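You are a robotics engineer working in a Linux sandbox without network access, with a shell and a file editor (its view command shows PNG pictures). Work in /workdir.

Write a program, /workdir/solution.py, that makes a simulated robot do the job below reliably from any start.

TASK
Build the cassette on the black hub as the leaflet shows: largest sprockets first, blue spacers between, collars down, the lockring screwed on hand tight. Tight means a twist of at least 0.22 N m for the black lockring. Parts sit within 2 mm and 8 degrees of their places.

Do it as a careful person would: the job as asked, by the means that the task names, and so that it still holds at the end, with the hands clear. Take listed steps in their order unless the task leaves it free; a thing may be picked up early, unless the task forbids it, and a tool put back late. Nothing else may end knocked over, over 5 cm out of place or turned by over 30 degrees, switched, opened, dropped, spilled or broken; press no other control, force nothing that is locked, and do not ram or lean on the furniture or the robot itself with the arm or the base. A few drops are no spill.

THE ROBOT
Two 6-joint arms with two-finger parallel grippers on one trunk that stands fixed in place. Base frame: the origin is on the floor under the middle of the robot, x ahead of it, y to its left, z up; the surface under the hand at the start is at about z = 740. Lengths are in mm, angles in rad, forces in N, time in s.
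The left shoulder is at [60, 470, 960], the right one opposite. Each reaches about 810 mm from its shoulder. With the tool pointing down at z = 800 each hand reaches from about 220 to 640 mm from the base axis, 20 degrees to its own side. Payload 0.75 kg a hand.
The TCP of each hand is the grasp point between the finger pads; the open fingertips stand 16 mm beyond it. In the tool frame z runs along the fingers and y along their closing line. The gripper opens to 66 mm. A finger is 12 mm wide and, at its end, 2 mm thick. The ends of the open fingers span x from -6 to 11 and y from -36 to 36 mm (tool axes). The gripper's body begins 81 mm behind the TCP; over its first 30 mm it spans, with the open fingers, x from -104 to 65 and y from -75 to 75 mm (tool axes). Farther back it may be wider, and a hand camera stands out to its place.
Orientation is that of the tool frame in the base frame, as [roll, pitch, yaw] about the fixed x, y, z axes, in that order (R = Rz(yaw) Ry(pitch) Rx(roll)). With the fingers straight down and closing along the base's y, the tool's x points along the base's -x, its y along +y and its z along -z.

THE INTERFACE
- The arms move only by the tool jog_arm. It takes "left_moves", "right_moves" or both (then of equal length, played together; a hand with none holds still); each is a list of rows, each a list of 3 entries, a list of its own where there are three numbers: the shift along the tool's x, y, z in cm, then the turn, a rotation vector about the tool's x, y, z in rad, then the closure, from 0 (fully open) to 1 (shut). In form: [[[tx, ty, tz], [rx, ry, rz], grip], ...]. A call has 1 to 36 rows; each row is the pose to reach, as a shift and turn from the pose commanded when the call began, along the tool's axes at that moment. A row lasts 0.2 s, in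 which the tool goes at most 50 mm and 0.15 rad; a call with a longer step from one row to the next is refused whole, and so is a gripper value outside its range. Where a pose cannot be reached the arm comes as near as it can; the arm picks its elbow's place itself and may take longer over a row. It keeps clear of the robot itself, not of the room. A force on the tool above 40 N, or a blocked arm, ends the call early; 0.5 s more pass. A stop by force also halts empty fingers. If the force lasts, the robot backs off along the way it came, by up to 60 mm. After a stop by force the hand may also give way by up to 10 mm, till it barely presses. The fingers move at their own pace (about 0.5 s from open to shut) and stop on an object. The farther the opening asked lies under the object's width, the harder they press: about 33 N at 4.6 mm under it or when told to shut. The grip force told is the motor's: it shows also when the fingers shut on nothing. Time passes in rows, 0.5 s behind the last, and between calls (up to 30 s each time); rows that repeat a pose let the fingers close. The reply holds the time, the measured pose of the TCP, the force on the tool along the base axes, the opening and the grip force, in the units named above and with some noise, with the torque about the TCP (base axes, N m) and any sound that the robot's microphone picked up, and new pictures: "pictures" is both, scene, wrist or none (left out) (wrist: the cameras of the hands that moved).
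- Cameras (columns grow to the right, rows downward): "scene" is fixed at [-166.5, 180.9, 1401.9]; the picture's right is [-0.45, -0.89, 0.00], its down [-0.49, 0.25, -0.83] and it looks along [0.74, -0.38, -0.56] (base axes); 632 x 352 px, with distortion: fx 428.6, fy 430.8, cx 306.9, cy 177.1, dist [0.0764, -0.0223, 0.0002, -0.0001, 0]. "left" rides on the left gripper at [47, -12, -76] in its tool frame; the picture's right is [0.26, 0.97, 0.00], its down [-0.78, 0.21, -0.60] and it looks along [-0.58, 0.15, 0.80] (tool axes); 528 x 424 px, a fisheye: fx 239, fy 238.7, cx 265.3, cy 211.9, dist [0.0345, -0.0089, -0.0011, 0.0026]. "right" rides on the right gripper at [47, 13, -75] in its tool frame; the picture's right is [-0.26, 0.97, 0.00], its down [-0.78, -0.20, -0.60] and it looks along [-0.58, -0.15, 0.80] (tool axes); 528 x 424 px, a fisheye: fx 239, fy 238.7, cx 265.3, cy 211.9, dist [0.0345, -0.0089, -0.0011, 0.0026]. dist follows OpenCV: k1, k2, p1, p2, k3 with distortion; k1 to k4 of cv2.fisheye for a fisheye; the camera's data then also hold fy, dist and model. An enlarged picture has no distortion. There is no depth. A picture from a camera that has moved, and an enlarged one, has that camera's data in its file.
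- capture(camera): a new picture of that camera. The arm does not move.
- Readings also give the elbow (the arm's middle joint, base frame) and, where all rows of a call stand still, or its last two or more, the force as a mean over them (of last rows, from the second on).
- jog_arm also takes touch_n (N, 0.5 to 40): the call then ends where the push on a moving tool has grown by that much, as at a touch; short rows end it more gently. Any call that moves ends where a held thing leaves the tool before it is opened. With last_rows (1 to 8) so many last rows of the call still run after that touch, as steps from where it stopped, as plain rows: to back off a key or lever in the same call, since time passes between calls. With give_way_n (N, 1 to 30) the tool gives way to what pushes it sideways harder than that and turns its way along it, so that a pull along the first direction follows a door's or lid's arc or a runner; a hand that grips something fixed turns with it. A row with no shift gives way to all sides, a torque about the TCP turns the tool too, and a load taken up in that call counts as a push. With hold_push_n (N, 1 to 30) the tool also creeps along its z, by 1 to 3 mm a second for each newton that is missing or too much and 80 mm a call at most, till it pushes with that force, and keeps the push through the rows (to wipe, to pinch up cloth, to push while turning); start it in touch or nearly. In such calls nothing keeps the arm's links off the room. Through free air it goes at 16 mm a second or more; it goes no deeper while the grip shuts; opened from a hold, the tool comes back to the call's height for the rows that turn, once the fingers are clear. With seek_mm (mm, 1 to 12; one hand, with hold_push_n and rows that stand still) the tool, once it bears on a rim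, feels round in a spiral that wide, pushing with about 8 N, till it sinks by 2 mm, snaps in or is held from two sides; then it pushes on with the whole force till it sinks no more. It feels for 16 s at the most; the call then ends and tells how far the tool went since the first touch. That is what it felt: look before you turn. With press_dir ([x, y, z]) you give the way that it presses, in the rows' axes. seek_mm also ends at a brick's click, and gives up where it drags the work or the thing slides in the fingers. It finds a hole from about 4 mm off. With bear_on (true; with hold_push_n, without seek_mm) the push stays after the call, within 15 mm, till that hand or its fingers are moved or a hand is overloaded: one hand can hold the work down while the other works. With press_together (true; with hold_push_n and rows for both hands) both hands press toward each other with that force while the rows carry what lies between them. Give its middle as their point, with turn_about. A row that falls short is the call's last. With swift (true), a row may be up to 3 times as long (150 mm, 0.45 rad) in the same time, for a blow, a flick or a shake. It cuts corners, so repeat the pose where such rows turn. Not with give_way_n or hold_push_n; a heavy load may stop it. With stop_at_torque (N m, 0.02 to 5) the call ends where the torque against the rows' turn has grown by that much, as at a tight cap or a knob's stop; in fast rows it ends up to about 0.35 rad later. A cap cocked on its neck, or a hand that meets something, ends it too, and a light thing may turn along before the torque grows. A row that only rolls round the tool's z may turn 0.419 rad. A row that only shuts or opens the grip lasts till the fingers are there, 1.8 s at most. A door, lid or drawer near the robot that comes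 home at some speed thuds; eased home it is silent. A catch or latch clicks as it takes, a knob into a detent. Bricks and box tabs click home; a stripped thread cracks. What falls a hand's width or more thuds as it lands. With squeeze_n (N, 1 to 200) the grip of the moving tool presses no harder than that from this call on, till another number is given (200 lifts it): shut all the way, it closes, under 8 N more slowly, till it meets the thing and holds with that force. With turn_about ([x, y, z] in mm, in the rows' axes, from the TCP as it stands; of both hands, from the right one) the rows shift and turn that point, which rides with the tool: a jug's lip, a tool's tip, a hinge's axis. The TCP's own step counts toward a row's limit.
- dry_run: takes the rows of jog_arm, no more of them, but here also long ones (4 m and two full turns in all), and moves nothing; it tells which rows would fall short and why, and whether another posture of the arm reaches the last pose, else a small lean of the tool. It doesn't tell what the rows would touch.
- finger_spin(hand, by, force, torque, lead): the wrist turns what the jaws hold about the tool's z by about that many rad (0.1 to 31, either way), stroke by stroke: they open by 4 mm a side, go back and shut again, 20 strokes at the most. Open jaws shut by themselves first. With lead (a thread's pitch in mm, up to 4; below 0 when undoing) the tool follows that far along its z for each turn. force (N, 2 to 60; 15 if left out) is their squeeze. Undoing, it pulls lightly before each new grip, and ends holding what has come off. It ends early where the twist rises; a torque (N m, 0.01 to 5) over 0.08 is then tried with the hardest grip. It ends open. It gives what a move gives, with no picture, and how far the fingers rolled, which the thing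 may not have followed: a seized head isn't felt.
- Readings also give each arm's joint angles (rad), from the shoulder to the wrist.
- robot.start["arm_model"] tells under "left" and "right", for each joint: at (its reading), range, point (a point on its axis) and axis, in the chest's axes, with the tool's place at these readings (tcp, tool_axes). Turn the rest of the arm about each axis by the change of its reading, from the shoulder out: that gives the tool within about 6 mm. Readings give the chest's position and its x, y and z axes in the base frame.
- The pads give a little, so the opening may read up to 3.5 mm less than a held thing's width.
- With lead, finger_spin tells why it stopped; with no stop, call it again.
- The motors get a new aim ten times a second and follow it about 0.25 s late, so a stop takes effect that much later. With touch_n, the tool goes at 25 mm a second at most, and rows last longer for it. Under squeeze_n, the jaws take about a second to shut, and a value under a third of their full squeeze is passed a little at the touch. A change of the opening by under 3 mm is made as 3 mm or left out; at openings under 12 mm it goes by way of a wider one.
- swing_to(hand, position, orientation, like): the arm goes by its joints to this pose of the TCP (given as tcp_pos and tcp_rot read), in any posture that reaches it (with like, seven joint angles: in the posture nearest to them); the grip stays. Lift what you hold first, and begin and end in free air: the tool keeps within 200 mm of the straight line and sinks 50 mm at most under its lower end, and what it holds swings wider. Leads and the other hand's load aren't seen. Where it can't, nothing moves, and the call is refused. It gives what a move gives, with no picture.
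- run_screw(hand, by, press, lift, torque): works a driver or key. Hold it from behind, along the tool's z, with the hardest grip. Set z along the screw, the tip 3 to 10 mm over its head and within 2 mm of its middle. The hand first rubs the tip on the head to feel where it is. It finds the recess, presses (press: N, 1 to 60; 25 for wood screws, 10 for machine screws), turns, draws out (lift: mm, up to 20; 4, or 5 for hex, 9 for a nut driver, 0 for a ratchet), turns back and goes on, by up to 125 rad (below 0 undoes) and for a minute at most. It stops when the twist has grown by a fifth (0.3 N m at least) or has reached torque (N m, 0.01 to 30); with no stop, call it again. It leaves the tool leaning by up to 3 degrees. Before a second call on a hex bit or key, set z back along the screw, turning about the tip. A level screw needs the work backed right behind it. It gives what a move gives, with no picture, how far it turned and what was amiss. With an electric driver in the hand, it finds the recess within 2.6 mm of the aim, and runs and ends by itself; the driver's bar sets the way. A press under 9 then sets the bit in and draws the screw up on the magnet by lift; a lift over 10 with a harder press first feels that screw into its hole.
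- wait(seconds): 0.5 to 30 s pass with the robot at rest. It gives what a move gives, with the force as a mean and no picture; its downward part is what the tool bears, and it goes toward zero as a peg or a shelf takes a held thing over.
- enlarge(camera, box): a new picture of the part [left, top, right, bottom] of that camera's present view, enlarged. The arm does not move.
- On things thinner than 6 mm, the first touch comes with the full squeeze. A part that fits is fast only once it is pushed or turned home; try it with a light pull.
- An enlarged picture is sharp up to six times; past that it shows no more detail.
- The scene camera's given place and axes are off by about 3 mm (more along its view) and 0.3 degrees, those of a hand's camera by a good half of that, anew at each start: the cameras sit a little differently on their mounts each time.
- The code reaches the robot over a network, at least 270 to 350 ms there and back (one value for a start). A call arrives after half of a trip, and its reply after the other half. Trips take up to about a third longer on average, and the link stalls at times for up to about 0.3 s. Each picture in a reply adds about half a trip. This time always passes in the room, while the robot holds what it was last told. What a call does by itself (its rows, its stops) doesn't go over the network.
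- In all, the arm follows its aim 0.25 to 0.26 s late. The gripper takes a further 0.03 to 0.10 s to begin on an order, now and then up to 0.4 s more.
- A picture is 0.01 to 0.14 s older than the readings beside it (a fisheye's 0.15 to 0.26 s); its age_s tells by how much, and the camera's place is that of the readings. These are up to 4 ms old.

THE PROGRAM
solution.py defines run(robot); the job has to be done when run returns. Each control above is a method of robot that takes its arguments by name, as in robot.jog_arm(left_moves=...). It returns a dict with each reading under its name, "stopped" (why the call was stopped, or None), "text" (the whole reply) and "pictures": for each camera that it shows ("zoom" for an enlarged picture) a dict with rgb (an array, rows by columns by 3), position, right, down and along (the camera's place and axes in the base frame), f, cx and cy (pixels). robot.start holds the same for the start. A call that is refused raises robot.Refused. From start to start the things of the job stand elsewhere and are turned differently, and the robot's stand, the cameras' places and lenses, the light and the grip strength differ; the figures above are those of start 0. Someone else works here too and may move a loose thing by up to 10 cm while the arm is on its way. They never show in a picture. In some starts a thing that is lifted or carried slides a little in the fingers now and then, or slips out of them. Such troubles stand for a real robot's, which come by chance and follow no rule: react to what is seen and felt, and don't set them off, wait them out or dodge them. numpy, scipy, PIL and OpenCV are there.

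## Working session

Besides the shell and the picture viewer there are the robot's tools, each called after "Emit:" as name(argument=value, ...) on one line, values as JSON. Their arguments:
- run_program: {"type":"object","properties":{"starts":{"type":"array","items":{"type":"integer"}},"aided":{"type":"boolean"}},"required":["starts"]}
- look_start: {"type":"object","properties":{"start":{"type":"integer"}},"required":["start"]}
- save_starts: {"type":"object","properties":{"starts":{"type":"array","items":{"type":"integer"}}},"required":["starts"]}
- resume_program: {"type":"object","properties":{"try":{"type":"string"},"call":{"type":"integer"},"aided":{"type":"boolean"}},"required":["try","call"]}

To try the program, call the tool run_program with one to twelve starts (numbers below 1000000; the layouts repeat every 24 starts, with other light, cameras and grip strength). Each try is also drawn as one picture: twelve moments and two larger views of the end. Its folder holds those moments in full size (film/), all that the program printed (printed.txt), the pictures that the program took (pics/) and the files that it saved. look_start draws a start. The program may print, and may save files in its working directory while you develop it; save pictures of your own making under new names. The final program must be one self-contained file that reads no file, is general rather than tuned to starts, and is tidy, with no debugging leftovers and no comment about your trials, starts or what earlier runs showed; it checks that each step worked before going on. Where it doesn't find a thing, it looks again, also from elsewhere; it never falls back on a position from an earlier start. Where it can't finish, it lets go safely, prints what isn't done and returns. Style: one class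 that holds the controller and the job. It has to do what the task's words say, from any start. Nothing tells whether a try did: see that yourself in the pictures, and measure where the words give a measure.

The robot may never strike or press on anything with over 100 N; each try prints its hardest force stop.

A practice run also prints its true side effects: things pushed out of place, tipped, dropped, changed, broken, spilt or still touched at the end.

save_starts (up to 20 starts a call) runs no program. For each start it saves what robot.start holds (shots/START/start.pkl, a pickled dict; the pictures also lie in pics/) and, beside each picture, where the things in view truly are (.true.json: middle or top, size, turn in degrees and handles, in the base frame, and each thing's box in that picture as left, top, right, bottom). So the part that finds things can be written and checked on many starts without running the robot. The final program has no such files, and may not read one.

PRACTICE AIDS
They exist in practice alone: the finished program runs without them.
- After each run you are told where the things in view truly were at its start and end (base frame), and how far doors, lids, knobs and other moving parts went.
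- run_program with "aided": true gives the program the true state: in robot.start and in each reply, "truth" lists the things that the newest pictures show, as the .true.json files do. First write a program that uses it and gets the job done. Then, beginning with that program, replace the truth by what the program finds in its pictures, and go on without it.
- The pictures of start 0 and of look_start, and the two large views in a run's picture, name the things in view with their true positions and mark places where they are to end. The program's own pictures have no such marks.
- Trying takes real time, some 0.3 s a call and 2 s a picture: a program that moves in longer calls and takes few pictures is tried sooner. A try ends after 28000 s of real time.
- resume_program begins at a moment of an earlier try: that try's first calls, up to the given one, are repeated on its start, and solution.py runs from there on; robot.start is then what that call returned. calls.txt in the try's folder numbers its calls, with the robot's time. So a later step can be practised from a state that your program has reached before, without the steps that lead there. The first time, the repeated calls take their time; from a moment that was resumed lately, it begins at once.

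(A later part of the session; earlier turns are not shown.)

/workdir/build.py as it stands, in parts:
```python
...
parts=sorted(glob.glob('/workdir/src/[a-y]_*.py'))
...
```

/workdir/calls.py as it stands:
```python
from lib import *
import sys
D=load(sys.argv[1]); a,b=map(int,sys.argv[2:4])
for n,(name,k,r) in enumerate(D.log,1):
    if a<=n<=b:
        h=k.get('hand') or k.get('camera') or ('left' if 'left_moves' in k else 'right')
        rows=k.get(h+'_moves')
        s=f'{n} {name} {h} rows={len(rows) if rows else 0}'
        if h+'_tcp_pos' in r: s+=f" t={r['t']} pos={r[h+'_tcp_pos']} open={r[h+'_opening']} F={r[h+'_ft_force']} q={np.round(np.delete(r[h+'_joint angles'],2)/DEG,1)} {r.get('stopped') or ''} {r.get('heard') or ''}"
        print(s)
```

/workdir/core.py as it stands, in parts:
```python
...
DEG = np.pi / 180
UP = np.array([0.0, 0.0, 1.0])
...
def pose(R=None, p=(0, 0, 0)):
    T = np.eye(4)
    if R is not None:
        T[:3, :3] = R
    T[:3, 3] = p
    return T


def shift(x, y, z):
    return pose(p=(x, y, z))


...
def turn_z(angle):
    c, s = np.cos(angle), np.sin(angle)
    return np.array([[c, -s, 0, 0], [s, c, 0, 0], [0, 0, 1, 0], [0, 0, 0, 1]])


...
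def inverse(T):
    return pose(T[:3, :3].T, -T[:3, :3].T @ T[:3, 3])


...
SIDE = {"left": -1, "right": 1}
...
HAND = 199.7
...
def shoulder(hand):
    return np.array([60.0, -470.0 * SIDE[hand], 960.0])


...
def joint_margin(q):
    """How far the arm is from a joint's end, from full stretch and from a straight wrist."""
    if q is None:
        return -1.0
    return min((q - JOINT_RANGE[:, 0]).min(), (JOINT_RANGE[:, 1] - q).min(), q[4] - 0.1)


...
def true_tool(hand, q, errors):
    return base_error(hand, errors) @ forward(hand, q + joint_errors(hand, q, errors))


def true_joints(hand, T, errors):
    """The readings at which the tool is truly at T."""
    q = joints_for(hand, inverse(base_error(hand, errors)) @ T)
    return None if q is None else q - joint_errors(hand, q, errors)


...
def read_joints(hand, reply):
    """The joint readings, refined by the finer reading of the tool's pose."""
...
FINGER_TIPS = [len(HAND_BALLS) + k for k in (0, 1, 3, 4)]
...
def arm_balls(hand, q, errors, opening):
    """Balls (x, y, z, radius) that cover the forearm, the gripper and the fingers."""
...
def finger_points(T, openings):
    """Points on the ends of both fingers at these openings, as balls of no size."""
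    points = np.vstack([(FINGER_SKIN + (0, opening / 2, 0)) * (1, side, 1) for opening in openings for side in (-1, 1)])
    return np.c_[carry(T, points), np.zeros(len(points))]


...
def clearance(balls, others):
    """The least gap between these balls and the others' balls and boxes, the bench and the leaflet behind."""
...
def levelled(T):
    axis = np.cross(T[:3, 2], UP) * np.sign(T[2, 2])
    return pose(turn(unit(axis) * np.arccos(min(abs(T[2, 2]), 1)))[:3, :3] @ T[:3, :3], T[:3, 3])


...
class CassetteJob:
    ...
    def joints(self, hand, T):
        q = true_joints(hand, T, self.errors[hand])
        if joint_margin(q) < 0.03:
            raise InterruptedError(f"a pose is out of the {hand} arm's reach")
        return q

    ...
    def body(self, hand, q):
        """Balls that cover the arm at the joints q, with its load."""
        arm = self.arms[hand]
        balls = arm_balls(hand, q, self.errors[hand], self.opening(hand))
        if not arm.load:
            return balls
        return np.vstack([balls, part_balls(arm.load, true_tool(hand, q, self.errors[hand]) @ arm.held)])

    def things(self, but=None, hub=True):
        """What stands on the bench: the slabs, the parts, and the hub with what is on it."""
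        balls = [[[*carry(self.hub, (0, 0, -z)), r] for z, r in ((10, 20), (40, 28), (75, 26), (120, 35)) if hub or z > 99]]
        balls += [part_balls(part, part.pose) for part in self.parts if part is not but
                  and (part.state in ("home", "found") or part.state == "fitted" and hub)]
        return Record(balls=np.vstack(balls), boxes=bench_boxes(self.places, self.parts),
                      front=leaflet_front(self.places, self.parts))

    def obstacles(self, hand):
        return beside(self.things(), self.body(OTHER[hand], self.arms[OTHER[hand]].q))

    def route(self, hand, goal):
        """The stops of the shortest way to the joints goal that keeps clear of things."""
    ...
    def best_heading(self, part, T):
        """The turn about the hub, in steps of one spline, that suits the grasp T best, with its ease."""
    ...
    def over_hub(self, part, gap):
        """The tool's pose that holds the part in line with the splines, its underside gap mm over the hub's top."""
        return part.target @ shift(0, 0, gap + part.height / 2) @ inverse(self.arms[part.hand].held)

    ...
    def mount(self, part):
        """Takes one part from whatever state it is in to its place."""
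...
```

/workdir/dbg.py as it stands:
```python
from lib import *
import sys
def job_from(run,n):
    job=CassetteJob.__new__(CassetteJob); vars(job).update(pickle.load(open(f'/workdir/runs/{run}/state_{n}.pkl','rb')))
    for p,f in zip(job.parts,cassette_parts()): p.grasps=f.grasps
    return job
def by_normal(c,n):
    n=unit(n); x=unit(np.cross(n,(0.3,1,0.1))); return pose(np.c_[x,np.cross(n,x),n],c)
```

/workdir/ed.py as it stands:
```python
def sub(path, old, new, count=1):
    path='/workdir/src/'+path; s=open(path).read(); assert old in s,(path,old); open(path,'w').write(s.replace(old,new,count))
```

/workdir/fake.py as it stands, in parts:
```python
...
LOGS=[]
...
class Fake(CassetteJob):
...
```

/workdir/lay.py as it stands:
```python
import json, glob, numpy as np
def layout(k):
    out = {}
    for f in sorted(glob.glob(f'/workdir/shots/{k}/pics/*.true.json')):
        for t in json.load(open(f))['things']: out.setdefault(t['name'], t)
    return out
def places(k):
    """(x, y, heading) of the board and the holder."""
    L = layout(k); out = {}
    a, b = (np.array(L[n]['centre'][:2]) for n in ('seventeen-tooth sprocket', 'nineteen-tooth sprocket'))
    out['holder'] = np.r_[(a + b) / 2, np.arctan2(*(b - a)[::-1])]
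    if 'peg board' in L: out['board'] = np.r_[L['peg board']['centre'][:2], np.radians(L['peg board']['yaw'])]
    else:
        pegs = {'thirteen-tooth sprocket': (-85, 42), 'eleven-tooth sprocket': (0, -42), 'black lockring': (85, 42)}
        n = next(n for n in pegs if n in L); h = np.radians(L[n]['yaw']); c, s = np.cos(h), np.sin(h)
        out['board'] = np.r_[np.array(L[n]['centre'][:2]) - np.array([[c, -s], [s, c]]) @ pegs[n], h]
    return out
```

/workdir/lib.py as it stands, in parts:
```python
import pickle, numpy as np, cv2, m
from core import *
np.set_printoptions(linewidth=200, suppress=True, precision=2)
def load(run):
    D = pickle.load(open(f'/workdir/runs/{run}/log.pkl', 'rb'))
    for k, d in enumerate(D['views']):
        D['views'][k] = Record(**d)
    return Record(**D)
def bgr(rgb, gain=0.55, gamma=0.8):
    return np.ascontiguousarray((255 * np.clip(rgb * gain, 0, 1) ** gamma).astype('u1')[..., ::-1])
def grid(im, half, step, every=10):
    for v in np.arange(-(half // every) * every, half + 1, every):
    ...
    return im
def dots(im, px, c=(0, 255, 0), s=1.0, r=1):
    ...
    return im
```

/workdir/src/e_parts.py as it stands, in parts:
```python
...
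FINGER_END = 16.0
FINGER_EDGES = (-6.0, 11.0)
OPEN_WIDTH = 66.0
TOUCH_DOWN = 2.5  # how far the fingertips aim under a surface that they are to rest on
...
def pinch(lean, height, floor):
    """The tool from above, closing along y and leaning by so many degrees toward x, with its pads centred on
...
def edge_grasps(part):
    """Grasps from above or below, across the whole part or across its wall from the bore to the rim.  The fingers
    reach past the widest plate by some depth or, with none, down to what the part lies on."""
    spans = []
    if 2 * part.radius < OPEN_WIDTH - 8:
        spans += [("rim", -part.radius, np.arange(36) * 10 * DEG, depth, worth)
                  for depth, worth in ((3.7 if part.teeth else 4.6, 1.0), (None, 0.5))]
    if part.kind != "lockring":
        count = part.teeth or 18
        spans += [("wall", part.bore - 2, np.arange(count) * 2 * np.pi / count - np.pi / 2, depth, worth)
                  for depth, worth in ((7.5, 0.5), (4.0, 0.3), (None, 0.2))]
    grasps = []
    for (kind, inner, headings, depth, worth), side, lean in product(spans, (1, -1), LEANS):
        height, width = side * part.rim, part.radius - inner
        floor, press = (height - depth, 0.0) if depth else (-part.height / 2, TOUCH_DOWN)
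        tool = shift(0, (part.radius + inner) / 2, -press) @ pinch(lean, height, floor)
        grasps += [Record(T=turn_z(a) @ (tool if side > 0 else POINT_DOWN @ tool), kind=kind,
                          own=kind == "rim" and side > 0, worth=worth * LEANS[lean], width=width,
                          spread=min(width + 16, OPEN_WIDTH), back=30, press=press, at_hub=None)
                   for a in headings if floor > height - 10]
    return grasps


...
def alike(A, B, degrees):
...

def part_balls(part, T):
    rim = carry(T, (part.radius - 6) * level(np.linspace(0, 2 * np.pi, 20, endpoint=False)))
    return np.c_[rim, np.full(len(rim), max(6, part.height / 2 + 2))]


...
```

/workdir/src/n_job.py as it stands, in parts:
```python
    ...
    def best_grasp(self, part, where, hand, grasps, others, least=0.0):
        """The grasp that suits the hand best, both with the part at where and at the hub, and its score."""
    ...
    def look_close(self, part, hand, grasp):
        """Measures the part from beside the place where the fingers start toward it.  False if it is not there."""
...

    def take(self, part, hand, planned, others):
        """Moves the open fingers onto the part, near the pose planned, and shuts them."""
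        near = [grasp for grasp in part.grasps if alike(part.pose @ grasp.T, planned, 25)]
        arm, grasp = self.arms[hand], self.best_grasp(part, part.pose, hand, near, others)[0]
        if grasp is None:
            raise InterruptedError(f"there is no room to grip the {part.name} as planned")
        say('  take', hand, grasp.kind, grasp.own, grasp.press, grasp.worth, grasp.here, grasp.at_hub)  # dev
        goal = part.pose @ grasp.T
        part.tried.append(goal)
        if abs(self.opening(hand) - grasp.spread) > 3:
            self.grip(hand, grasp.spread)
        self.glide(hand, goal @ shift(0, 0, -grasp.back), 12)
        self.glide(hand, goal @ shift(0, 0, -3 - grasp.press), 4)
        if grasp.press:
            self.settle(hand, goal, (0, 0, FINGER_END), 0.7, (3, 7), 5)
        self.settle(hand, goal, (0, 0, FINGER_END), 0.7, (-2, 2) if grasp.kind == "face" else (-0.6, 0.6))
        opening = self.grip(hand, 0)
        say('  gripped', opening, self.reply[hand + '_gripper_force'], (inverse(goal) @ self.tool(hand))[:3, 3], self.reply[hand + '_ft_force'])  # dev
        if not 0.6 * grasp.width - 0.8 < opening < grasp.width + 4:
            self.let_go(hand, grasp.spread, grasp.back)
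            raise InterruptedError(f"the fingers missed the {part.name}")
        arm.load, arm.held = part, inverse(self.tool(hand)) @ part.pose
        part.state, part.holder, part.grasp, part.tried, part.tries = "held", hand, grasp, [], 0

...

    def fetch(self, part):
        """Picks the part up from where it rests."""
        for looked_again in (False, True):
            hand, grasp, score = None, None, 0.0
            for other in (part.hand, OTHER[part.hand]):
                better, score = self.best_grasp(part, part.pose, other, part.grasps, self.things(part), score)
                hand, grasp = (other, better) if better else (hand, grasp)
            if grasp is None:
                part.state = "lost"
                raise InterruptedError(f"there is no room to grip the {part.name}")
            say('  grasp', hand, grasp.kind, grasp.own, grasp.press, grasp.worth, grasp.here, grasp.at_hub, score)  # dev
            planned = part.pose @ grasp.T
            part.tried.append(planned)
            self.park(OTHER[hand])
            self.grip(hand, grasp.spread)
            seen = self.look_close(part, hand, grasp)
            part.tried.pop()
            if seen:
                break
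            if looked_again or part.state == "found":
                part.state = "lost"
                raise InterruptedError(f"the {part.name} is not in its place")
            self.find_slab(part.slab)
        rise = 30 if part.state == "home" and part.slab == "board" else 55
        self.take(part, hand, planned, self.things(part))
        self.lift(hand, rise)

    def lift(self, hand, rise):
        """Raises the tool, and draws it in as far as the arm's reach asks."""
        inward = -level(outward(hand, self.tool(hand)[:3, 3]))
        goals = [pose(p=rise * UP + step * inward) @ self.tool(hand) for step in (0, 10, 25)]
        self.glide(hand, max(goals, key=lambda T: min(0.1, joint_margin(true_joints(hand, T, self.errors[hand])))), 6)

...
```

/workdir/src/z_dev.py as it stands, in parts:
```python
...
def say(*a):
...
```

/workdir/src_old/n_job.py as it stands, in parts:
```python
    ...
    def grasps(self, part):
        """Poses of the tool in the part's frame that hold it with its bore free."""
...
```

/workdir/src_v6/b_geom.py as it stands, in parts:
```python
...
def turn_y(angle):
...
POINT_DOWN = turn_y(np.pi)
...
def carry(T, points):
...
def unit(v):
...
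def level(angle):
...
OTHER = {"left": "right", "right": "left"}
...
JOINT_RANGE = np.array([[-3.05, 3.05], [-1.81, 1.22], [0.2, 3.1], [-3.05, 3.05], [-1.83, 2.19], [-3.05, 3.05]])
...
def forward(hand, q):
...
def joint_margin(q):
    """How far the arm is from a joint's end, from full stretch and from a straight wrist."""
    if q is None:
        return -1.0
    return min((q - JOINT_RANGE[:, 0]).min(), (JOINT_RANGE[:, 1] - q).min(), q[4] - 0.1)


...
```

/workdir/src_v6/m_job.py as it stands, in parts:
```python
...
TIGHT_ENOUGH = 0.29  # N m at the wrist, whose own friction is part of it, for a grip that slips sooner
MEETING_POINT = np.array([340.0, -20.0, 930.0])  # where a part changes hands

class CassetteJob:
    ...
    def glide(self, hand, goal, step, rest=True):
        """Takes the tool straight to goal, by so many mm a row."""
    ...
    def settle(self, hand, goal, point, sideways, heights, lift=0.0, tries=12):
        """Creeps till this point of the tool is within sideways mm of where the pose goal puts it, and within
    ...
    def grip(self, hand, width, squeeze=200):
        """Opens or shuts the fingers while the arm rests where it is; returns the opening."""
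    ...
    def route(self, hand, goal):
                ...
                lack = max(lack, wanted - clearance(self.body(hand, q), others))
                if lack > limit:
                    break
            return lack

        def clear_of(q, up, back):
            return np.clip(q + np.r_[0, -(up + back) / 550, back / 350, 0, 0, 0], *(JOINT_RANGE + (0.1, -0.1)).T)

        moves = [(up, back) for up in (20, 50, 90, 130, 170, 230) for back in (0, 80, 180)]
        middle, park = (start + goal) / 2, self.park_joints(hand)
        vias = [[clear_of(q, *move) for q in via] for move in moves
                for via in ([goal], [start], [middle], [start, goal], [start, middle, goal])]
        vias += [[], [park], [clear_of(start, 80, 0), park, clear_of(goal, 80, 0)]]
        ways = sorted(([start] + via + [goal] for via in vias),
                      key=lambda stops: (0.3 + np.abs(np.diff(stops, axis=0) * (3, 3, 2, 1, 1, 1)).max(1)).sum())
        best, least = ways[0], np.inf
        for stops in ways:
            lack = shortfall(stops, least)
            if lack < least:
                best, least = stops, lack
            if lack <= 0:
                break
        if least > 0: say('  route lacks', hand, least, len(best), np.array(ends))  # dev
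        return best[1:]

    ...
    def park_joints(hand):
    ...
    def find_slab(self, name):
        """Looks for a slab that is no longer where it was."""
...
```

```bash
cd /workdir; echo == 12; head -24 runs/032_start12/dev.txt | cut -c1-200; python3 calls.py 032_start12 54 68 | cut -c1-190; echo == 4; grep -B4 -A14 TROUBLE runs/032_start4/dev.txt | grep -v settled | cut -c1-180; echo == 9;  grep -B16 -A14 TROUBLE runs/032_start9/dev.txt | grep -v settled| cut -c1-180
```

```text
== 12
survey right [(60, 45, 38), (70, 23, 27), (43, 42, 45), (56, 0, 42), (51, 39, 47), (56, 17, 38)]
survey left [(60, 45, 38), (70, 23, 28), (44, 42, 45), (55, 0, 42), (48, 38, 47), (56, 17, 38), (4, 57, 27), (46, 48, 51), (34, 52, 36), (32, 48, 49), (55, 51, 45)]
hub [513.43 -97.76 898.07] [0.03 0.89 1.07] [ 0.    0.   -0.03] 0.76
## surveyed call 37 t 106.7 real 72
  grasp left face True 0.0 1.0 0.72 0.37 0.42
  close [ 0.05 -0.55  0.75] [  1.05   0.56 119.7 ] 0.51
  take left face True 0.0 1.0 0.73 0.37
    settled 1 0.55 0.83
  gripped 10.2 23.4 [ 0.4  -0.07 -0.51] [-0.6, 1.2, -0.6]
call 49 jog_arm t 144.8 STOP stopped in row 8 (left hand): the held thing left the tool; the commanded pose is now the measured one [] [524.7, 39.9, 1108.7] [300.6, -419.7, 1079.6]
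call 49 heard thud
TROUBLE the sprocket cluster left the fingers
  spot [564.2  103.14 745.  ] [564.74  75.18 831.03] [ 0.08 -0.09 -0.99] 0.1
  spot [494.2  103.14 745.  ] [472.92 130.63 798.74] [-0.85  0.15 -0.5 ] 0.1
  spot [564.2   33.14 745.  ] [611.7   -2.18 745.66] [-0. -0. -1.] 0.53
  confirm [610.72  -1.81 744.55] [-0.  0. -1.] 0.55
TROUBLE there is no room to grip the sprocket cluster
  spot [610.72  -1.81 745.  ] [612.39  -3.22 745.9 ] [-0.  0. -1.] 0.74
  confirm [610.68  -1.82 744.46] [ 0.  0. -1.] 0.51
TROUBLE there is no room to grip the sprocket cluster
  spot [610.68  -1.82 745.  ] [612.72  -3.2  746.1 ] [-0. -0. -1.] 0.75
  confirm [612.3   -1.68 745.13] [-0. -0. -1.] 0.53
TROUBLE there is no room to grip the sprocket cluster
  spot [612.3   -1.68 745.  ] [612.49  -3.19 745.83] [-0.  0. -1.] 0.75
54 enlarge left rows=0
55 jog_arm left rows=24 t=165.3 pos=[303.0, 419.5, 1080.0] open=0.0 F=[6.6, -1.5, 2.7] q=[ 11.8 -20.6 107.2   0.   93.8  10.9]  
56 jog_arm left rows=3 t=166.8 pos=[301.7, 420.7, 1080.1] open=0.0 F=[1.2, -0.3, -0.4] q=[ 11.5 -21.  107.5   0.1  93.9  11.4]  
57 jog_arm left rows=24 t=172.6 pos=[561.7, 12.6, 836.2] open=0.0 F=[-4.4, 5.4, 3.5] q=[ 44.7  54.7  51.9 -12.3  39.7 105.7]  
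58 jog_arm left rows=1 t=173.6 pos=[560.8, 13.5, 835.1] open=0.0 F=[-7.0, 6.5, -0.8] q=[ 44.7  54.7  51.9 -12.3  40.3 105.7]  
59 enlarge left rows=0
60 jog_arm left rows=3 t=176.4 pos=[561.0, 13.7, 834.9] open=12.0 F=[8.6, -9.1, -0.3] q=[ 44.7  54.7  51.9 -12.5  40.2 106. ]  
61 jog_arm left rows=11 t=179.5 pos=[546.2, 22.4, 857.3] open=12.0 F=[-1.5, 2.2, -1.6] q=[ 45.2  48.8  58.8 -13.1  39.6 107.2]  
62 jog_arm left rows=24 t=185.1 pos=[300.0, 420.3, 1078.4] open=12.0 F=[1.5, -0.2, -2.9] q=[ 11.6 -21.3 108.    0.2  93.5  11.6]  
63 jog_arm right rows=16 t=189.3 pos=[426.1, -292.7, 1038.3] open=66.0 F=[-3.6, -1.6, -3.1] q=[27.8  2.7 91.5 -4.  76.  77.7]  
64 jog_arm right rows=16 t=193.4 pos=[544.4, -42.6, 905.8] open=66.0 F=[5.1, 5.9, -1.3] q=[ 43.5  47.8  48.3  -7.7  58.8 143.6]  
65 enlarge right rows=0
66 jog_arm right rows=8 t=199.0 pos=[543.8, -40.6, 926.5] open=66.0 F=[-8.2, -7.8, -3.8] q=[ 43.5  46.   48.1  -7.3  59.1 143.5]  
67 jog_arm right rows=24 t=204.6 pos=[301.7, -420.6, 1077.8] open=66.0 F=[4.0, 0.6, 3.0] q=[ 11.5 -20.7 107.7   0.   93.7  11.3]  
68 jog_arm left rows=23 t=210.2 pos=[574.6, 41.6, 827.1] open=12.0 F=[8.0, -6.2, -1.5] q=[36.7 50.7 64.4 23.6 26.6 70.6]  
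== 4
  stroke 4 False [ 0. -0.] -0.1 19.2
call 431 jog_arm t 932.8 STOP stopped in row 4 (right hand): the held thing left the tool; the commanded pose is now the measured one [] [300.2, 421.0, 1080.6] [509.6, -107.6, 923.
TROUBLE stopped in row 4 (right hand): the held thing left the tool; the commanded pose is now the measured one
  ring [-0.67 -0.72  2.47] [0. 0. 1.] 0.69
  stroke 0 False [0.   0.05] 0.2 19.5
  stroke 1 False [0.   0.06] 0.1 19.3
  stroke 2 False [0.   0.03] 0.4 18.5
  ring [-0.73 -0.89  1.54] [0. 0. 1.] 0.69
  stroke 3 False [ 0.   -0.04] 1.4 19.2
  ring [-0.61 -0.76  1.16] [0. 0. 1.] 0.67
  stroke 4 True [ 0.   -0.    0.02  0.02  0.1  -0.02  0.04 -0.03  0.01  0.01  0.02 -0.    0.02 -0.01  0.03  0.09  0.01  0.07  0.07  0.06  0.07  0.08  0.03  0.07  0.05  0.07  0.02  
  ring [-0.72 -0.49  0.83] [0. 0. 1.] 0.68
== 9
  grasp right face True 0.0 1.0 0.52 None 0.1
  close [ 0.64 -0.05 -0.81] [-0.22  0.06  2.31] 0.57
  take right face True 0.0 1.0 0.53 None
  gripped 0.5 32.5 [-0.53 -0.48 -0.14] [2.7, 6.2, 0.3]
  meeting left face True 1.0 0.81 0.35 0.45 [ 44.59  18.47 128.76 136.6   53.37 139.08]
  close [-1.15  1.93 -0.95] [-0.13  0.04  0.09] 0.68
  take left face True 0.0 1.0 0.81 0.35
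  gripped 0.8 33.1 [-0.44  0.38 -0.2 ] [0.2, 1.0, 0.5]
    wide 0.57
  held [ 0.14  0.2  -1.47] [ 0.48  0.75 -0.06] 0.57 hub [ 0.55 -0.79  8.16] 0.29
       off [ 0.06  0.86 12.4 ] [ 0.71  0.42 -0.13]
    wide 0.59
  held [-0.   -0.12  0.12] [-0.12 -0.13 -0.01] 0.6 hub [ 0.41 -0.76  7.56] 0.25
       off [-0.68  0.77 14.04] [-0.12 -0.21 -0.18]
TROUBLE the freehub is not to be seen
    wide 0.6
  held [-0.02  0.16  0.06] [-0.02 -0.07 -0.02] 0.6 hub [ 0.36 -0.78  7.79] 0.26
       off [-0.71  0.85 14.3 ] [ 0.17 -0.25 -0.18]
    wide 0.59
  held [ 0.07 -0.22  0.15] [ 0.28  0.11 -0.02] 0.59 hub [0.55 0.13 0.63] 0.72
       off [ 0.48 -0.54 12.01] [ 0.52 -0.1   0.2 ]
## brought 19-tooth sprocket call 219 t 529.0 real 500
  held [-0.45 -0.01  0.02] [-0.19 -0.01  0.06] 0.57 hub [ 0.72 -0.05  0.6 ] 0.84
       off [-0.09 -0.07  2.26] [-0.08 -0.23  0.13]
  pressed [ 0.44  0.15 -7.63] [-1.9, 2.7, 4.7] 0.5
  held [-0.03 -0.01  0.06] [-0.16  0.16 -0.05] 0.42 hub [ 0.72 -0.08 -0.  ] 0.76
       off [ 0.44  0.12 -6.97] [-0.1  -0.65  0.04]
```

View /workdir/runs/032_start12/film.png

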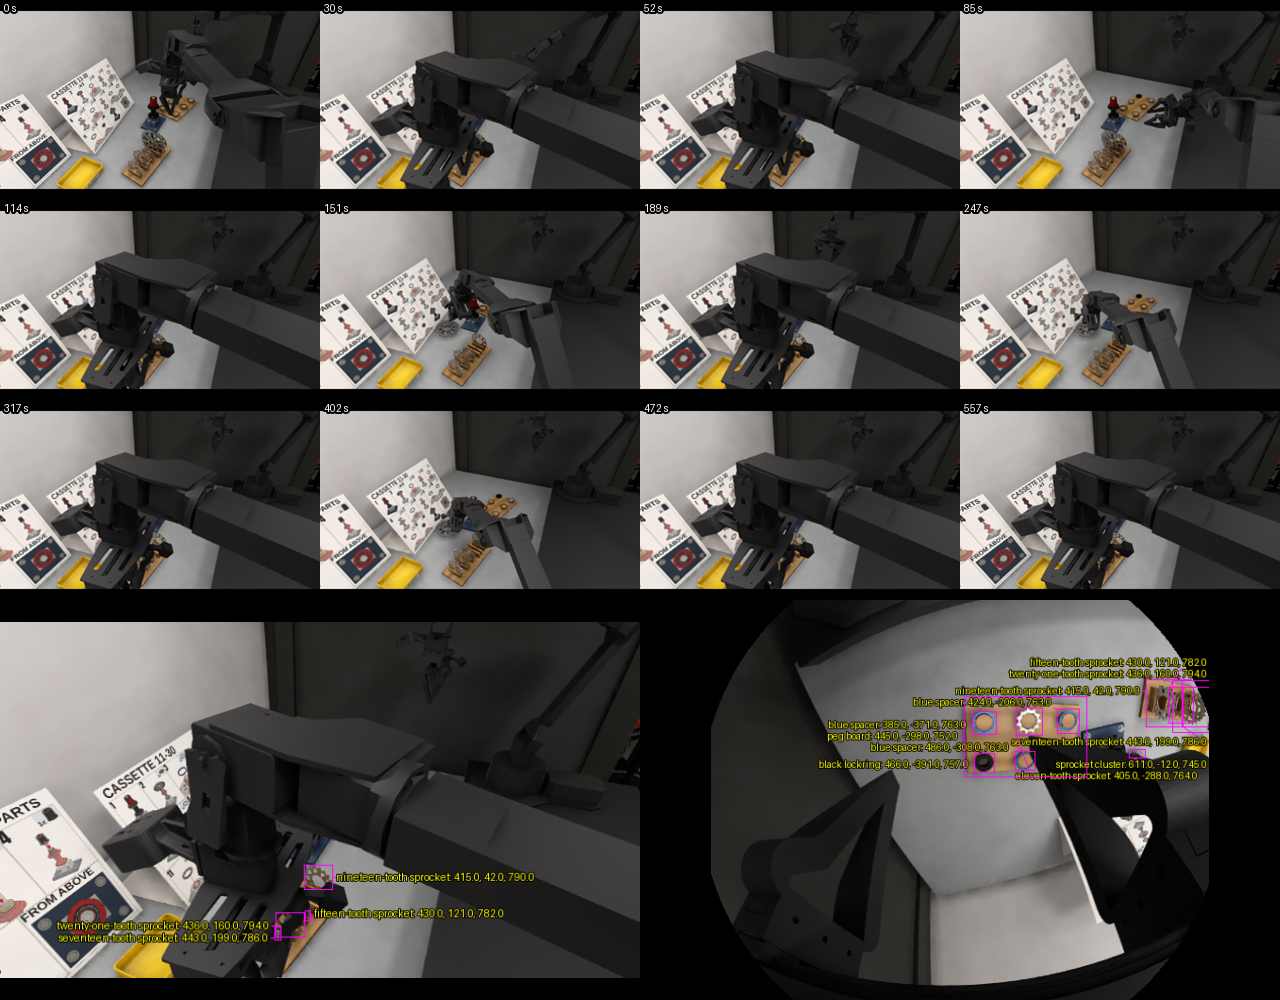

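```bash
cd /workdir && python3 calls.py 032_start12 45 50 | cut -c1-220; python3 - <<'E'
from dbg import *
D=load('032_start12')
for n in (47,48,49):
    k=D.log[n-1][1]; r=D.log[n-1][2]; rows=k['left_moves']; print(n,np.round([np.linalg.norm(np.subtract(b[0],a[0]))*10 for a,b in zip([[[0,0,0]]]+rows,rows)]),r['left_moment'],r['left_gripper_force'])
j=job_from('032_start12',37); p=j.parts[0]; p.state,p.pose,p.tried='found',by_normal((610.7,-1.8,744.6),(0,0,-1)),[]
o=j.things(p); R=[]
for h in SIDE:
  for g in p.grasps:
    T=p.pose@g.T; q=true_joints(h,T,j.errors[h]); m_=joint_margin(q)
    if m_<0.1: continue
    b=np.delete(arm_balls(h,q,j.errors[h],g.spread),FINGER_TIPS,0); cs=[clearance(b[k:k+1],o) for k in range(len(b))]
    tips=clearance(finger_points(T@shift(0,0,-2.2*g.press),(g.width,g.spread)),o)
    R.append((min(min(cs),tips),h,g.kind,g.worth,g.press,round(float(m_),2),round(float(min(cs)),1),int(np.argmin(cs)),round(float(tips),1),T[:3,2].round(2),T[:3,1].round(2)))
for r in sorted(R,key=lambda r:-r[0])[:10]: print(r[1:])
E
for s in 0 4 9 10 13; do grep -c . runs/032_start$s/dev.txt; grep -E "wide|lacks" runs/032_start$s/dev.txt | tr '\n' ' ' | tr -s ' '; echo; grep "gripped" runs/032_start$s/dev.txt | head -1; grep True runs/032_start$s/dev.txt | grep stroke | tail -1 | cut -c1-250; done
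```

```text
45 jog_arm left rows=1 t=131.4 pos=[412.6, 74.0, 857.6] open=28.1 F=[-5.0, 4.1, 0.8] q=[  50.5   35.1   78.1   -6.9   57.5 -140.9]  
46 jog_arm left rows=3 t=132.9 pos=[413.2, 74.5, 857.3] open=10.2 F=[-0.6, 1.2, -0.6] q=[  50.4   35.1   78.    -6.9   57.5 -140.9]  
47 jog_arm left rows=13 t=136.4 pos=[413.6, 74.0, 914.9] open=10.1 F=[-4.3, 5.3, -4.7] q=[  50.4   31.3   73.1   -6.4   66.1 -142.1]  
48 jog_arm left rows=21 t=141.8 pos=[509.8, 112.9, 1177.0] open=10.1 F=[-0.5, -0.2, -4.1] q=[ 54.3  15.1  78.2 -78.5  53.4 -38.5]  
49 jog_arm left rows=20 t=144.8 pos=[524.7, 39.9, 1108.7] open=0.0 F=[0.9, -1.0, 0.5] q=[  55.8   27.5   80.2 -107.    48.2    2.2] stopped in row 8 (left hand): the held thing left the tool; the commanded pose is now th
50 swing_to left rows=0 t=145.8 pos=[524.8, 40.1, 1108.7] open=0.0 F=[-1.0, 2.4, -3.3] q=[  55.8   27.5   80.2 -106.9   48.2    2.1]  
47 [20.  6.  6.  6.  6.  6.  6.  6.  6.  6.  6.  0. 15.] [-0.1, -0.1, -0.07] 23.4
48 [13.  5. 12. 18. 18. 19. 19. 19. 20. 20. 20. 21. 21. 21. 21. 21. 13.  5.  2.  0. 10.] [0.04, 0.07, 0.0] 22.4
49 [19.  5. 11. 17. 18. 19. 21. 22. 23. 24. 26. 27. 28. 29. 30. 19.  8.  3.  0. 23.] [0.01, -0.02, 0.05] 18.4
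235
 wide 0.53 wide 0.64 wide 0.64 wide 0.63 wide 0.65 wide 0.75 wide 0.72 
  gripped 10.2 33.2 [-0.1  -0.24 -1.34] [-5.6, 10.3, 0.3]
  stroke 11 True [0.   0.34 0.35 0.26 0.22 0.37 0.46] 2.1 33.1
236
 wide 0.57 wide 0.67 wide 0.63 wide 0.61 wide 0.54 wide 0.75 wide 0.71 
  gripped 10.4 32.7 [0.29 0.2  0.46] [0.0, -0.9, -0.1]
  stroke 5 True [ 0.    0.01 -0.01 -0.06  0.02  0.04  0.01  0.03  0.06  0.03  0.   -0.02  0.02 -0.03  0.02  0.01  0.1   0.11  0.09  0.08  0.03  0.12  0.07  0.12  0.13  0.2   0.3   0.28  0.45] 0.4 32.8
254
 wide 0.48 wide 0.3 wide 0.6 wide 0.57 wide 0.59 wide 0.6 wide 0.59 wide 0.6 wide 0.57 wide 0.4 wide 0.7 wide 0.68 
  gripped 10.0 33.5 [ 0.74  0.31 -1.04] [-1.7, 2.7, -0.1]
  stroke 12 True [0.   0.32 0.29 0.29 0.32 0.38 0.45] 2.3 33.1
241
 wide 0.55 wide 0.63 wide 0.57 wide 0.57 wide 0.53 wide 0.74 wide 0.7 wide 0.38 
  gripped 10.2 22.1 [ 0.03 -0.21 -0.3 ] [-6.5, 15.2, 0.5]
  stroke 11 True [0.   0.3  0.3  0.19 0.28 0.27 0.31 0.23 0.14 0.23 0.33 0.22 0.12 0.33 0.33 0.3  0.26 0.2  0.24 0.37 0.14 0.18 0.31 0.35 0.37 0.19 0.36 0.49] 2.4 21.3
243
 wide 0.57 wide 0.64 wide 0.58 wide 0.58 wide 0.66 wide 0.75 wide 0.74 
  gripped 10.0 33.2 [-0.13 -0.29  0.33] [-2.0, 4.3, 0.1]
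  stroke 10 True [0.   0.35 0.46] 5.3 33.1
```

```bash
cd /workdir && python3 - <<'E'
from dbg import *
j=job_from('032_start12',37); p=j.parts[0]; p.state,p.pose,p.tried='found',by_normal((610.7,-1.8,744.6),(0,0,-1)),[]
print(p.pose, len(p.grasps), p.rim)
for h in SIDE:
  R=[]
  for g in p.grasps:
    T=p.pose@g.T; w=T[:3,3]-HAND*T[:3,2]-shoulder(h)
    if T[2,2]<-0.3: R.append((np.linalg.norm(w),g.kind,g.worth,T[:3,2],T[:3,0],true_joints(h,T,j.errors[h])))
  for r in sorted(R,key=lambda r:r[0])[:3]: print(h,r[:-1],None if r[-1] is None else r[-1]/DEG)
E
```

```text
[[  0.96  -0.29   0.   610.7 ]
 [ -0.29  -0.96   0.    -1.8 ]
 [  0.    -0.    -1.   744.6 ]
 [  0.     0.     0.     1.  ]] 1728 -4.319999999999999
left (np.float64(571.8786994735103), 'wall', 0.045, array([ 0.66, -0.28, -0.69]), array([-0.64,  0.27, -0.72])) [ 42.4   65.3   49.84 -33.48  21.84  40.78]
left (np.float64(573.4850312448855), 'wall', 0.045, array([ 0.59, -0.41, -0.69]), array([-0.57,  0.4 , -0.72])) [39.11 65.73 48.93 -6.95 17.03  5.38]
left (np.float64(575.6504328497757), 'wall', 0.075, array([ 0.66, -0.28, -0.69]), array([-0.64,  0.27, -0.72])) [ 42.28  66.72  47.59 -32.33  22.47  39.47]
right (np.float64(569.9329437064716), 'wall', 0.045, array([ 0.47,  0.55, -0.69]), array([-0.45, -0.53, -0.72])) [ 42.25  65.56  50.31  11.94  21.38 -21.24]
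right (np.float64(570.5275039153635), 'wall', 0.045, array([ 0.35,  0.63, -0.69]), array([-0.33, -0.61, -0.72])) [ 38.95  65.69  49.99  34.9   28.13 -53.1 ]
right (np.float64(573.8688015782946), 'wall', 0.075, array([ 0.47,  0.55, -0.69]), array([-0.45, -0.53, -0.72])) [ 42.3   67.01  48.01  11.24  22.19 -20.47]
```

```bash
cd /workdir && cat > t_route.py <<'E'
from fake import *
class F(Fake):
    def follow(s,hand,path,rest=True):
        a=s.arms[hand]
        if a.load: s.tr+=[(true_tool(hand,q,s.errors[hand])@a.held)[:3,3] for q in path]; s.qs+=[path[-1]]
        Fake.follow(s,hand,path,rest)
for k in map(int,sys.argv[1:]):
    j=F(k); print('== layout',k)
    for p in j.parts:
        j.tr=[]; j.qs=[]; LOGS.clear(); j.mount(p); t=np.array(j.tr)
        print('  ',p.name[:9],'len %4d rows %3d'%(np.linalg.norm(np.diff(t,axis=0),axis=1).sum(),len(t)),'max x %d z %d'%(t[:,0].max(),t[:,2].max()), (np.round(j.qs[0]/DEG),np.round(j.qs[-1]/DEG)) if p.hand=='left' else '')
E
python3 t_route.py 12 3 | sed 's/array//g'
```

```text
== layout 12
   sprocket  len  647 rows  70 max x 509 z 953 (([ 55.,  24.,  89., -23.,  50.,  57.]), ([ 46.,  56.,  78., 153.,  48., -71.]))
   first spa len  365 rows  44 max x 509 z 968 
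   21-tooth  len  573 rows  71 max x 593 z 948 (([42., 24., 90., -6., 58., 34.]), ([  58.,   53.,   79., -155.,   46., -108.]))
   second sp len  398 rows  42 max x 526 z 978 
   19-tooth  len  549 rows  50 max x 509 z 956 (([ 58.,  31.,  82., -24.,  51.,  60.]), ([ 46.,  53.,  79., 152.,  46., -70.]))
   third spa len  473 rows  49 max x 510 z 976 
   17-tooth  len  556 rows  62 max x 596 z 931 (([37., 21., 96., -6., 53., 30.]), ([  58.,   53.,   79., -155.,   45., -109.]))
   15-tooth  len  527 rows  54 max x 585 z 961 (([  46.,   29.,   84.,   -7.,   58., -141.]), ([  58.,   53.,   79., -154.,   45.,   71.]))
   13-tooth  len  419 rows  38 max x 526 z 1020 
   11-tooth  len  417 rows  39 max x 509 z 1006 
   lockring len  406 rows  46 max x 530 z 945 
== layout 3
   sprocket  len  356 rows  65 max x 546 z 957 (([ 58.,  42.,  71., -57.,  55., -87.]), ([  58.,   55.,   79., -155.,   47.,   73.]))
   first spa len  387 rows  46 max x 510 z 973 
   21-tooth  len  446 rows  49 max x 557 z 1009 (([ 53.,  32.,  94., -67.,  45., -75.]), ([  58.,   53.,   79., -155.,   46.,   72.]))
   second sp len  372 rows  40 max x 562 z 946 
   19-tooth  len  318 rows  48 max x 570 z 952 (([ 60.,  51.,  57., -54.,  58., -90.]), ([  58.,   53.,   79., -155.,   45.,   72.]))
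   third spa len  499 rows  42 max x 561 z 978 
   17-tooth  len  583 rows  48 max x 509 z 951 (([ 42.,  30.,  86., -24.,  49.,  60.]), ([ 46.,  53.,  78., 152.,  45., -70.]))
   15-tooth  len  428 rows  46 max x 558 z 1009 (([ 56.,  39.,  84., -64.,  48., -78.]), ([  58.,   53.,   79., -154.,   45.,   71.]))
   13-tooth  len  426 rows  34 max x 530 z 1026 
   11-tooth  len  414 rows  35 max x 530 z 975 
   lockring len  419 rows  39 max x 598 z 945 
```

```bash
cd /workdir && python3 - <<'E'
from dbg import *
D=load('032_start12'); j=job_from('032_start12',37); p=j.parts[0]; a=j.arms['left']
j.reply=D.log[46][2]
for h in SIDE: j.arms[h].q=read_joints(h,j.reply)
q0=read_joints('left',D.log[45][2]); a.load=p; a.held=inverse(true_tool('left',q0,j.errors['left']))@p.pose; p.state='held'; p.holder='left'
p.heading=j.best_heading(p,inverse(a.held))[0]; p.target=j.hub@turn_z(p.heading); goal=j.joints('left',j.over_hub(p,26)); print(a.q/DEG,goal/DEG)
o=j.obstacles('left')
for s in np.linspace(0,1,11):
    q=a.q+(goal-a.q)*s; b=j.body('left',q); cs=[clearance(b[k:k+1],o) for k in range(len(b))]
    print(round(s,1),(true_tool('left',q,j.errors['left'])@a.held)[:3,3],round(min(cs)),np.argmin(cs),b[np.argmin(cs)])
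print([q/DEG for q in j.route('left',goal)])
E
```

```text
[  50.42   31.3    73.1    -6.37   66.12 -142.06] [  58.09   46.2    83.07 -151.31   39.26   64.15]
0.0 [424.59  87.31 869.33] 25 24 [441.77  84.42 815.95   7.22]
0.1 [465.44 111.12 865.11] 4 41 [441.97 111.95 814.1    7.22]
0.2 [503.89 125.38 871.97] 25 40 [477.46 116.99 823.15   7.22]
0.3 [537.58 128.04 886.81] 49 24 [580.83 142.67 854.13   7.22]
0.4 [564.28 118.34 906.  ] 32 24 [613.13 132.81 882.4    7.22]
0.5 [582.08  96.78 925.72] 22 23 [630.86  96.78 897.92   7.22]
0.6 [589.57  65.14 942.39] 23 23 [641.93  57.64 923.55   7.22]
0.7 [586.03  26.21 952.91] 34 23 [638.56   9.71 941.92   7.22]
0.8 [571.47 -16.49 954.96] 41 38 [545.32 -63.07 937.68   7.22]
0.9 [546.74 -59.08 947.2 ] 23 38 [ 512.11 -102.39  938.35    7.22]
1.0 [513.43 -97.76 929.29] 24 11 [488.67 -74.9  924.51   6.  ]
[array([ 54.26,  21.04,  78.09, -78.84,  52.69, -38.96]), array([  58.09,   46.2 ,   83.07, -151.31,   39.26,   64.15])]
```

```bash
cd /workdir && python3 - <<'E'
from ed import sub
sub('b_geom.py','''    return min((q - JOINT_RANGE[:, 0]).min(), (JOINT_RANGE[:, 1] - q).min(), q[4] - 0.1)
''','''    to_ends = np.minimum(q - JOINT_RANGE[:, 0], JOINT_RANGE[:, 1] - q) * (1, 2.5, 1, 1, 1, 1)
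    return min(to_ends.min(), q[4] - 0.1)
''')
sub('m_job.py','''        moves = [(up, back) for up in (20, 50, 90, 130, 170, 230) for back in (0, 80, 180)]
        middle, park = (start + goal) / 2, self.park_joints(hand)
        vias = [[clear_of(q, *move) for q in via] for move in moves
                for via in ([goal], [start], [middle], [start, goal], [start, middle, goal])]
        vias += [[], [park], [clear_of(start, 80, 0), park, clear_of(goal, 80, 0)]]
        ways = sorted(([start] + via + [goal] for via in vias),
                      key=lambda stops: (0.3 + np.abs(np.diff(stops, axis=0) * (3, 3, 2, 1, 1, 1)).max(1)).sum())
        best, least = ways[0], np.inf
''','''        def effort(stops):
            rise = max(forward(hand, q)[2, 3] for q in stops) / 100
            return rise + (0.3 + np.abs(np.diff(stops, axis=0) * (3, 3, 2, 1, 1, 1)).max(1)).sum()

        middle, park = (start + goal) / 2, self.park_joints(hand)
        vias = [[clear_of(q, up, back) for q in via] for up in (20, 50, 90, 130, 170, 230) for back in (0, 80, 180)
                for via in ([goal], [start], [middle], [start, goal], [start, middle, goal])]
        vias += [[], [park], [clear_of(start, 80, 0), park, clear_of(goal, 80, 0)]]
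        ways = sorted(([start] + via + [goal] for via in vias), key=effort)
        best, least = ways[0], np.inf
''')
sub('e_parts.py','''        tool = shift(0, (part.radius + inner) / 2, -press) @ pinch(lean, height, floor)
''','''        if floor < height - 10 or kind == "wall" and (part.height / 2 - height) * np.tan(abs(lean) * DEG) > 3.6:
            continue
        tool = shift(0, (part.radius + inner) / 2, -press) @ pinch(lean, height, floor)
''')
sub('e_parts.py','''                          spread=min(width + 16, OPEN_WIDTH), back=30, press=press, at_hub=None)
                   for a in headings if floor > height - 10]
    return grasps
''','''                          spread=min(width + 16, OPEN_WIDTH), back=30, press=press, at_hub=None) for a in headings]
    return grasps


def hooks(part):
    """Poses, in the form of grasps, of the shut fingers in the bore of a resting part or on its upper face."""
    up = part.pose[:3, 2] * np.sign(part.pose[2, 2])
    top = part.pose[:3, 3] + up * part.height / 2
    spots = [(top - 4.0 * UP, 1.0)]
    spots += [(top + (part.bore + part.radius) / 2 * unit(np.cross(up, level(a * DEG))) - TOUCH_DOWN * UP, 0.2)
              for a in range(0, 360, 60)]
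    tip = np.array([(x, y, FINGER_END) for x in FINGER_EDGES for y in (-2, 2)])
    found = []
    for heading, lean, roll in product(range(0, 360, 20), (14, 26, 38, 48), range(0, 360, 45)):
        R = turn_z(heading * DEG) @ POINT_DOWN @ turn_y(-lean * DEG) @ turn_z(roll * DEG)
        corners = carry(R, tip)
        lowest = corners[corners[:, 2].argmin()]
        point = np.r_[(lowest + corners.mean(0))[:2] / 2, lowest[2]]
        found += [Record(T=inverse(part.pose) @ pose(p=where - point) @ R, kind="hook", own=False, width=0, spread=0,
                         worth=worth * (1 - lean / 100), back=30, press=TOUCH_DOWN) for where, worth in spots]
    return sorted(found, key=lambda hook: -hook.worth)
''')
sub('e_parts.py','''def part_balls(part, T):''','''def rim_points(part, T):
    return np.c_[carry(T, part.radius * level(np.arange(36) * 10 * DEG)), np.zeros(36)]


def part_balls(part, T):''')
s=open('src/n_job.py').read()
a=s.index('    def fetch(self, part):'); b=s.index('    def lift(self')
s=s[:a]+'''    def best_hand(self, part, where, grasps, least=0.0):
        """The hand and the grasp that suit the part best where it rests, and their score."""
        best = None, None
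        for hand in (part.hand, OTHER[part.hand]):
            grasp, least = self.best_grasp(part, where, hand, grasps, self.things(part), least)
            best = (hand, grasp) if grasp else best
        return *best, least

    def plan_drag(self, part, least):
        """A hand, a hook and a shift that take the part to where its grasp scores over least, or at least nearer."""
        others, steps = self.things(part), []
        room = min(clearance(rim_points(part, part.pose), others), 1.0) - 1.5
        for way, length in product(level(np.arange(0, 360, 20) * DEG), (25, 50, 80)):
            path = [pose(p=share * length * way) @ part.pose for share in np.linspace(0, 1, 7)]
            if all(clearance(rim_points(part, T), others) > room for T in path):
                score = min(self.best_hand(part, levelled(path[-1]), part.grasps[::7], least)[2], 5 * POOR_GRASP)
                nearer = np.linalg.norm(part.pose[:3, 3] - MEETING_POINT) - np.linalg.norm(path[-1][:3, 3] - MEETING_POINT)
                if score > least or not least and nearer > 15:
                    steps.append(((length + part.bore - 6) * way, score * (1 - length / 300) + 1e-6 * nearer))
        for step, _ in sorted(steps, key=second, reverse=True)[:8]:
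            for hand in sorted(SIDE, key=lambda hand: np.linalg.norm(part.pose[:3, 3] - shoulder(hand))):
                options = hooks(part)
                for _ in range(6):
                    hook = self.best_grasp(part, part.pose, hand, options, others)[0]
                    if hook is None:
                        break
                    if all(self.best_grasp(part, pose(p=share * step) @ part.pose, hand, [hook], others)[0]
                           for share in (0.25, 0.5, 0.75, 1)):
                        return hand, hook, step
                    options = [other for other in options if not alike(other.T, hook.T, 35)]
        return None

    def drag(self, part, hand, hook, step):
        """Draws the part over the bench with the shut fingers."""
        say('  drag', hand, hook.worth, (part.pose @ hook.T)[:3, 2], (part.pose @ hook.T)[:3, 0], step)  # dev
        self.park(OTHER[hand])
        self.grip(hand, 36)
        seen, part.state = self.look_close(part, hand, hook), "lost"
        if seen:
            goal = part.pose @ hook.T
            self.grip(hand, 0)
            self.reach(hand, goal, hook)
            self.glide(hand, pose(p=step) @ goal, 3)
            say('  dragged', (inverse(pose(p=step) @ goal) @ self.tool(hand))[:3, 3], self.reply[hand + '_ft_force'])  # dev
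            part.pose = pose(p=step) @ part.pose
            self.glide(hand, self.tool(hand) @ shift(0, 0, -hook.back), 4)

    def fetch(self, part):
        """Picks the part up from where it rests."""
        for looked_again in (False, True):
            hand, grasp, score = self.best_hand(part, part.pose, part.grasps)
            plan = part.state == "found" and score < POOR_GRASP and self.plan_drag(part, 2 * score)
            if plan:
                self.drag(part, *plan)
                raise InterruptedError(f"the {part.name} lay where it could not be gripped")
            if grasp is None:
                part.state = "lost"
                raise InterruptedError(f"there is no room to grip the {part.name}")
            say('  grasp', hand, grasp.kind, grasp.own, grasp.press, grasp.worth, grasp.here, grasp.at_hub, score * 100)  # dev
            planned = part.pose @ grasp.T
            part.tried.append(planned)
            self.park(OTHER[hand])
            self.grip(hand, grasp.spread)
            seen = self.look_close(part, hand, grasp)
            part.tried.pop()
            if seen:
                break
            if looked_again or part.state == "found":
                part.state = "lost"
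                raise InterruptedError(f"the {part.name} is not in its place")
            self.find_slab(part.slab)
        rise = 30 if part.state == "home" and part.slab == "board" else 55
        self.take(part, hand, planned, self.things(part))
        self.lift(hand, rise)

'''+s[b:]
open('src/n_job.py','w').write(s)
sub('n_job.py','''        self.glide(hand, goal @ shift(0, 0, -grasp.back), 12)
        self.glide(hand, goal @ shift(0, 0, -3 - grasp.press), 4)
        if grasp.press:
            self.settle(hand, goal, (0, 0, FINGER_END), 0.7, (3, 7), 5)
        self.settle(hand, goal, (0, 0, FINGER_END), 0.7, (-2, 2) if grasp.kind == "face" else (-0.6, 0.6))
''','''        self.reach(hand, goal, grasp)
''')
sub('n_job.py','''    def take(self, part, hand, planned, others):''','''    def reach(self, hand, goal, grasp):
        """Moves the tool along its axis to goal."""
        tips = (0, 0, FINGER_END)
        self.glide(hand, goal @ shift(0, 0, -grasp.back), 12)
        self.glide(hand, goal @ shift(0, 0, -3 - grasp.press), 4)
        if grasp.press:
            self.settle(hand, goal, tips, 0.7, (3, 7), 5)
        self.settle(hand, goal, tips, 0.7, (-2, 2) if grasp.kind == "face" else (-0.6, 0.6))

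    def take(self, part, hand, planned, others):''')
sub('m_job.py','''MEETING_POINT =''','''POOR_GRASP = 0.004  # the score under which a part is first drawn to a better place
MEETING_POINT =''')
E
python3 build.py src/z_dev.py; cat > t_drag.py <<'E'
from dbg import *
import time
for run,n,i,c,nv in (('032_start12',37,0,(610.7,-1.8,744.6),(0,0,-1)),('032_start12',37,0,(610.7,-1.8,744.6),(0,0,1)),('031_start3',290,4,(518.75,-48.5,765),(0.01,.39,.92)),('031_start3',290,4,(522,-41,772.3),(0.01,.13,.99)),('031_start3',158,2,(514,126.5,777.5),(0.05,-.57,.82)),('031_start3',1667,10,(615,-307,745),(0,0,-1)),('031_start3',1667,10,(600,-105,746),(0,0,1)),('031_start3',290,4,(615,-60,741),(0,0,1))):
    j=job_from(run,n); p=j.parts[i]; p.state,p.pose,p.tried='found',by_normal(c,nv),[]
    t0=time.time(); h,g,s=j.best_hand(p,p.pose,p.grasps); print(p.name,c,h,g and (g.kind,g.worth,g.press),'%.4f'%s,'%.1fs'%(time.time()-t0))
    if s<POOR_GRASP:
        t0=time.time(); pl=j.plan_drag(p,2*s); print('    drag',pl and (pl[0],pl[1].worth,(p.pose@pl[1].T)[:3,2],pl[2]),'%.1fs'%(time.time()-t0))
E
python3 t_drag.py
```

```text
sprocket cluster (610.7, -1.8, 744.6) left ('wall', 0.045, 0.0) 0.0012 0.1s
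    drag ('left', 0.124, array([ 0.31, -0.53, -0.79]), array([-15.66,  88.83,   0.  ])) 5.1s
sprocket cluster (610.7, -1.8, 744.6) None None 0.0000 0.1s
    drag None 6.3s
19-tooth sprocket (518.75, -48.5, 765) left ('wall', 0.075, 0.0) 0.0009 0.2s
    drag ('right', 0.52, array([ 0.7 , -0.25, -0.67]), array([-90.2,   0. ,   0. ])) 1.8s
19-tooth sprocket (522, -41, 772.3) left ('wall', 0.09, 0.0) 0.0023 0.2s
    drag ('right', 0.52, array([ 0.7 , -0.25, -0.67]), array([-84.76,  30.85,   0.  ])) 1.2s
21-tooth sprocket (514, 126.5, 777.5) left ('wall', 0.15, 0.0) 0.0082 0.2s
lockring (615, -307, 745) right ('rim', 0.5, 2.5) 0.0167 0.3s
lockring (600, -105, 746) None None 0.0000 0.1s
    drag ('right', 0.52, array([ 0.13,  0.73, -0.67]), array([-14.76, -83.71,   0.  ])) 1.2s
19-tooth sprocket (615, -60, 741) None None 0.0000 0.1s
    drag None 1.0s
```

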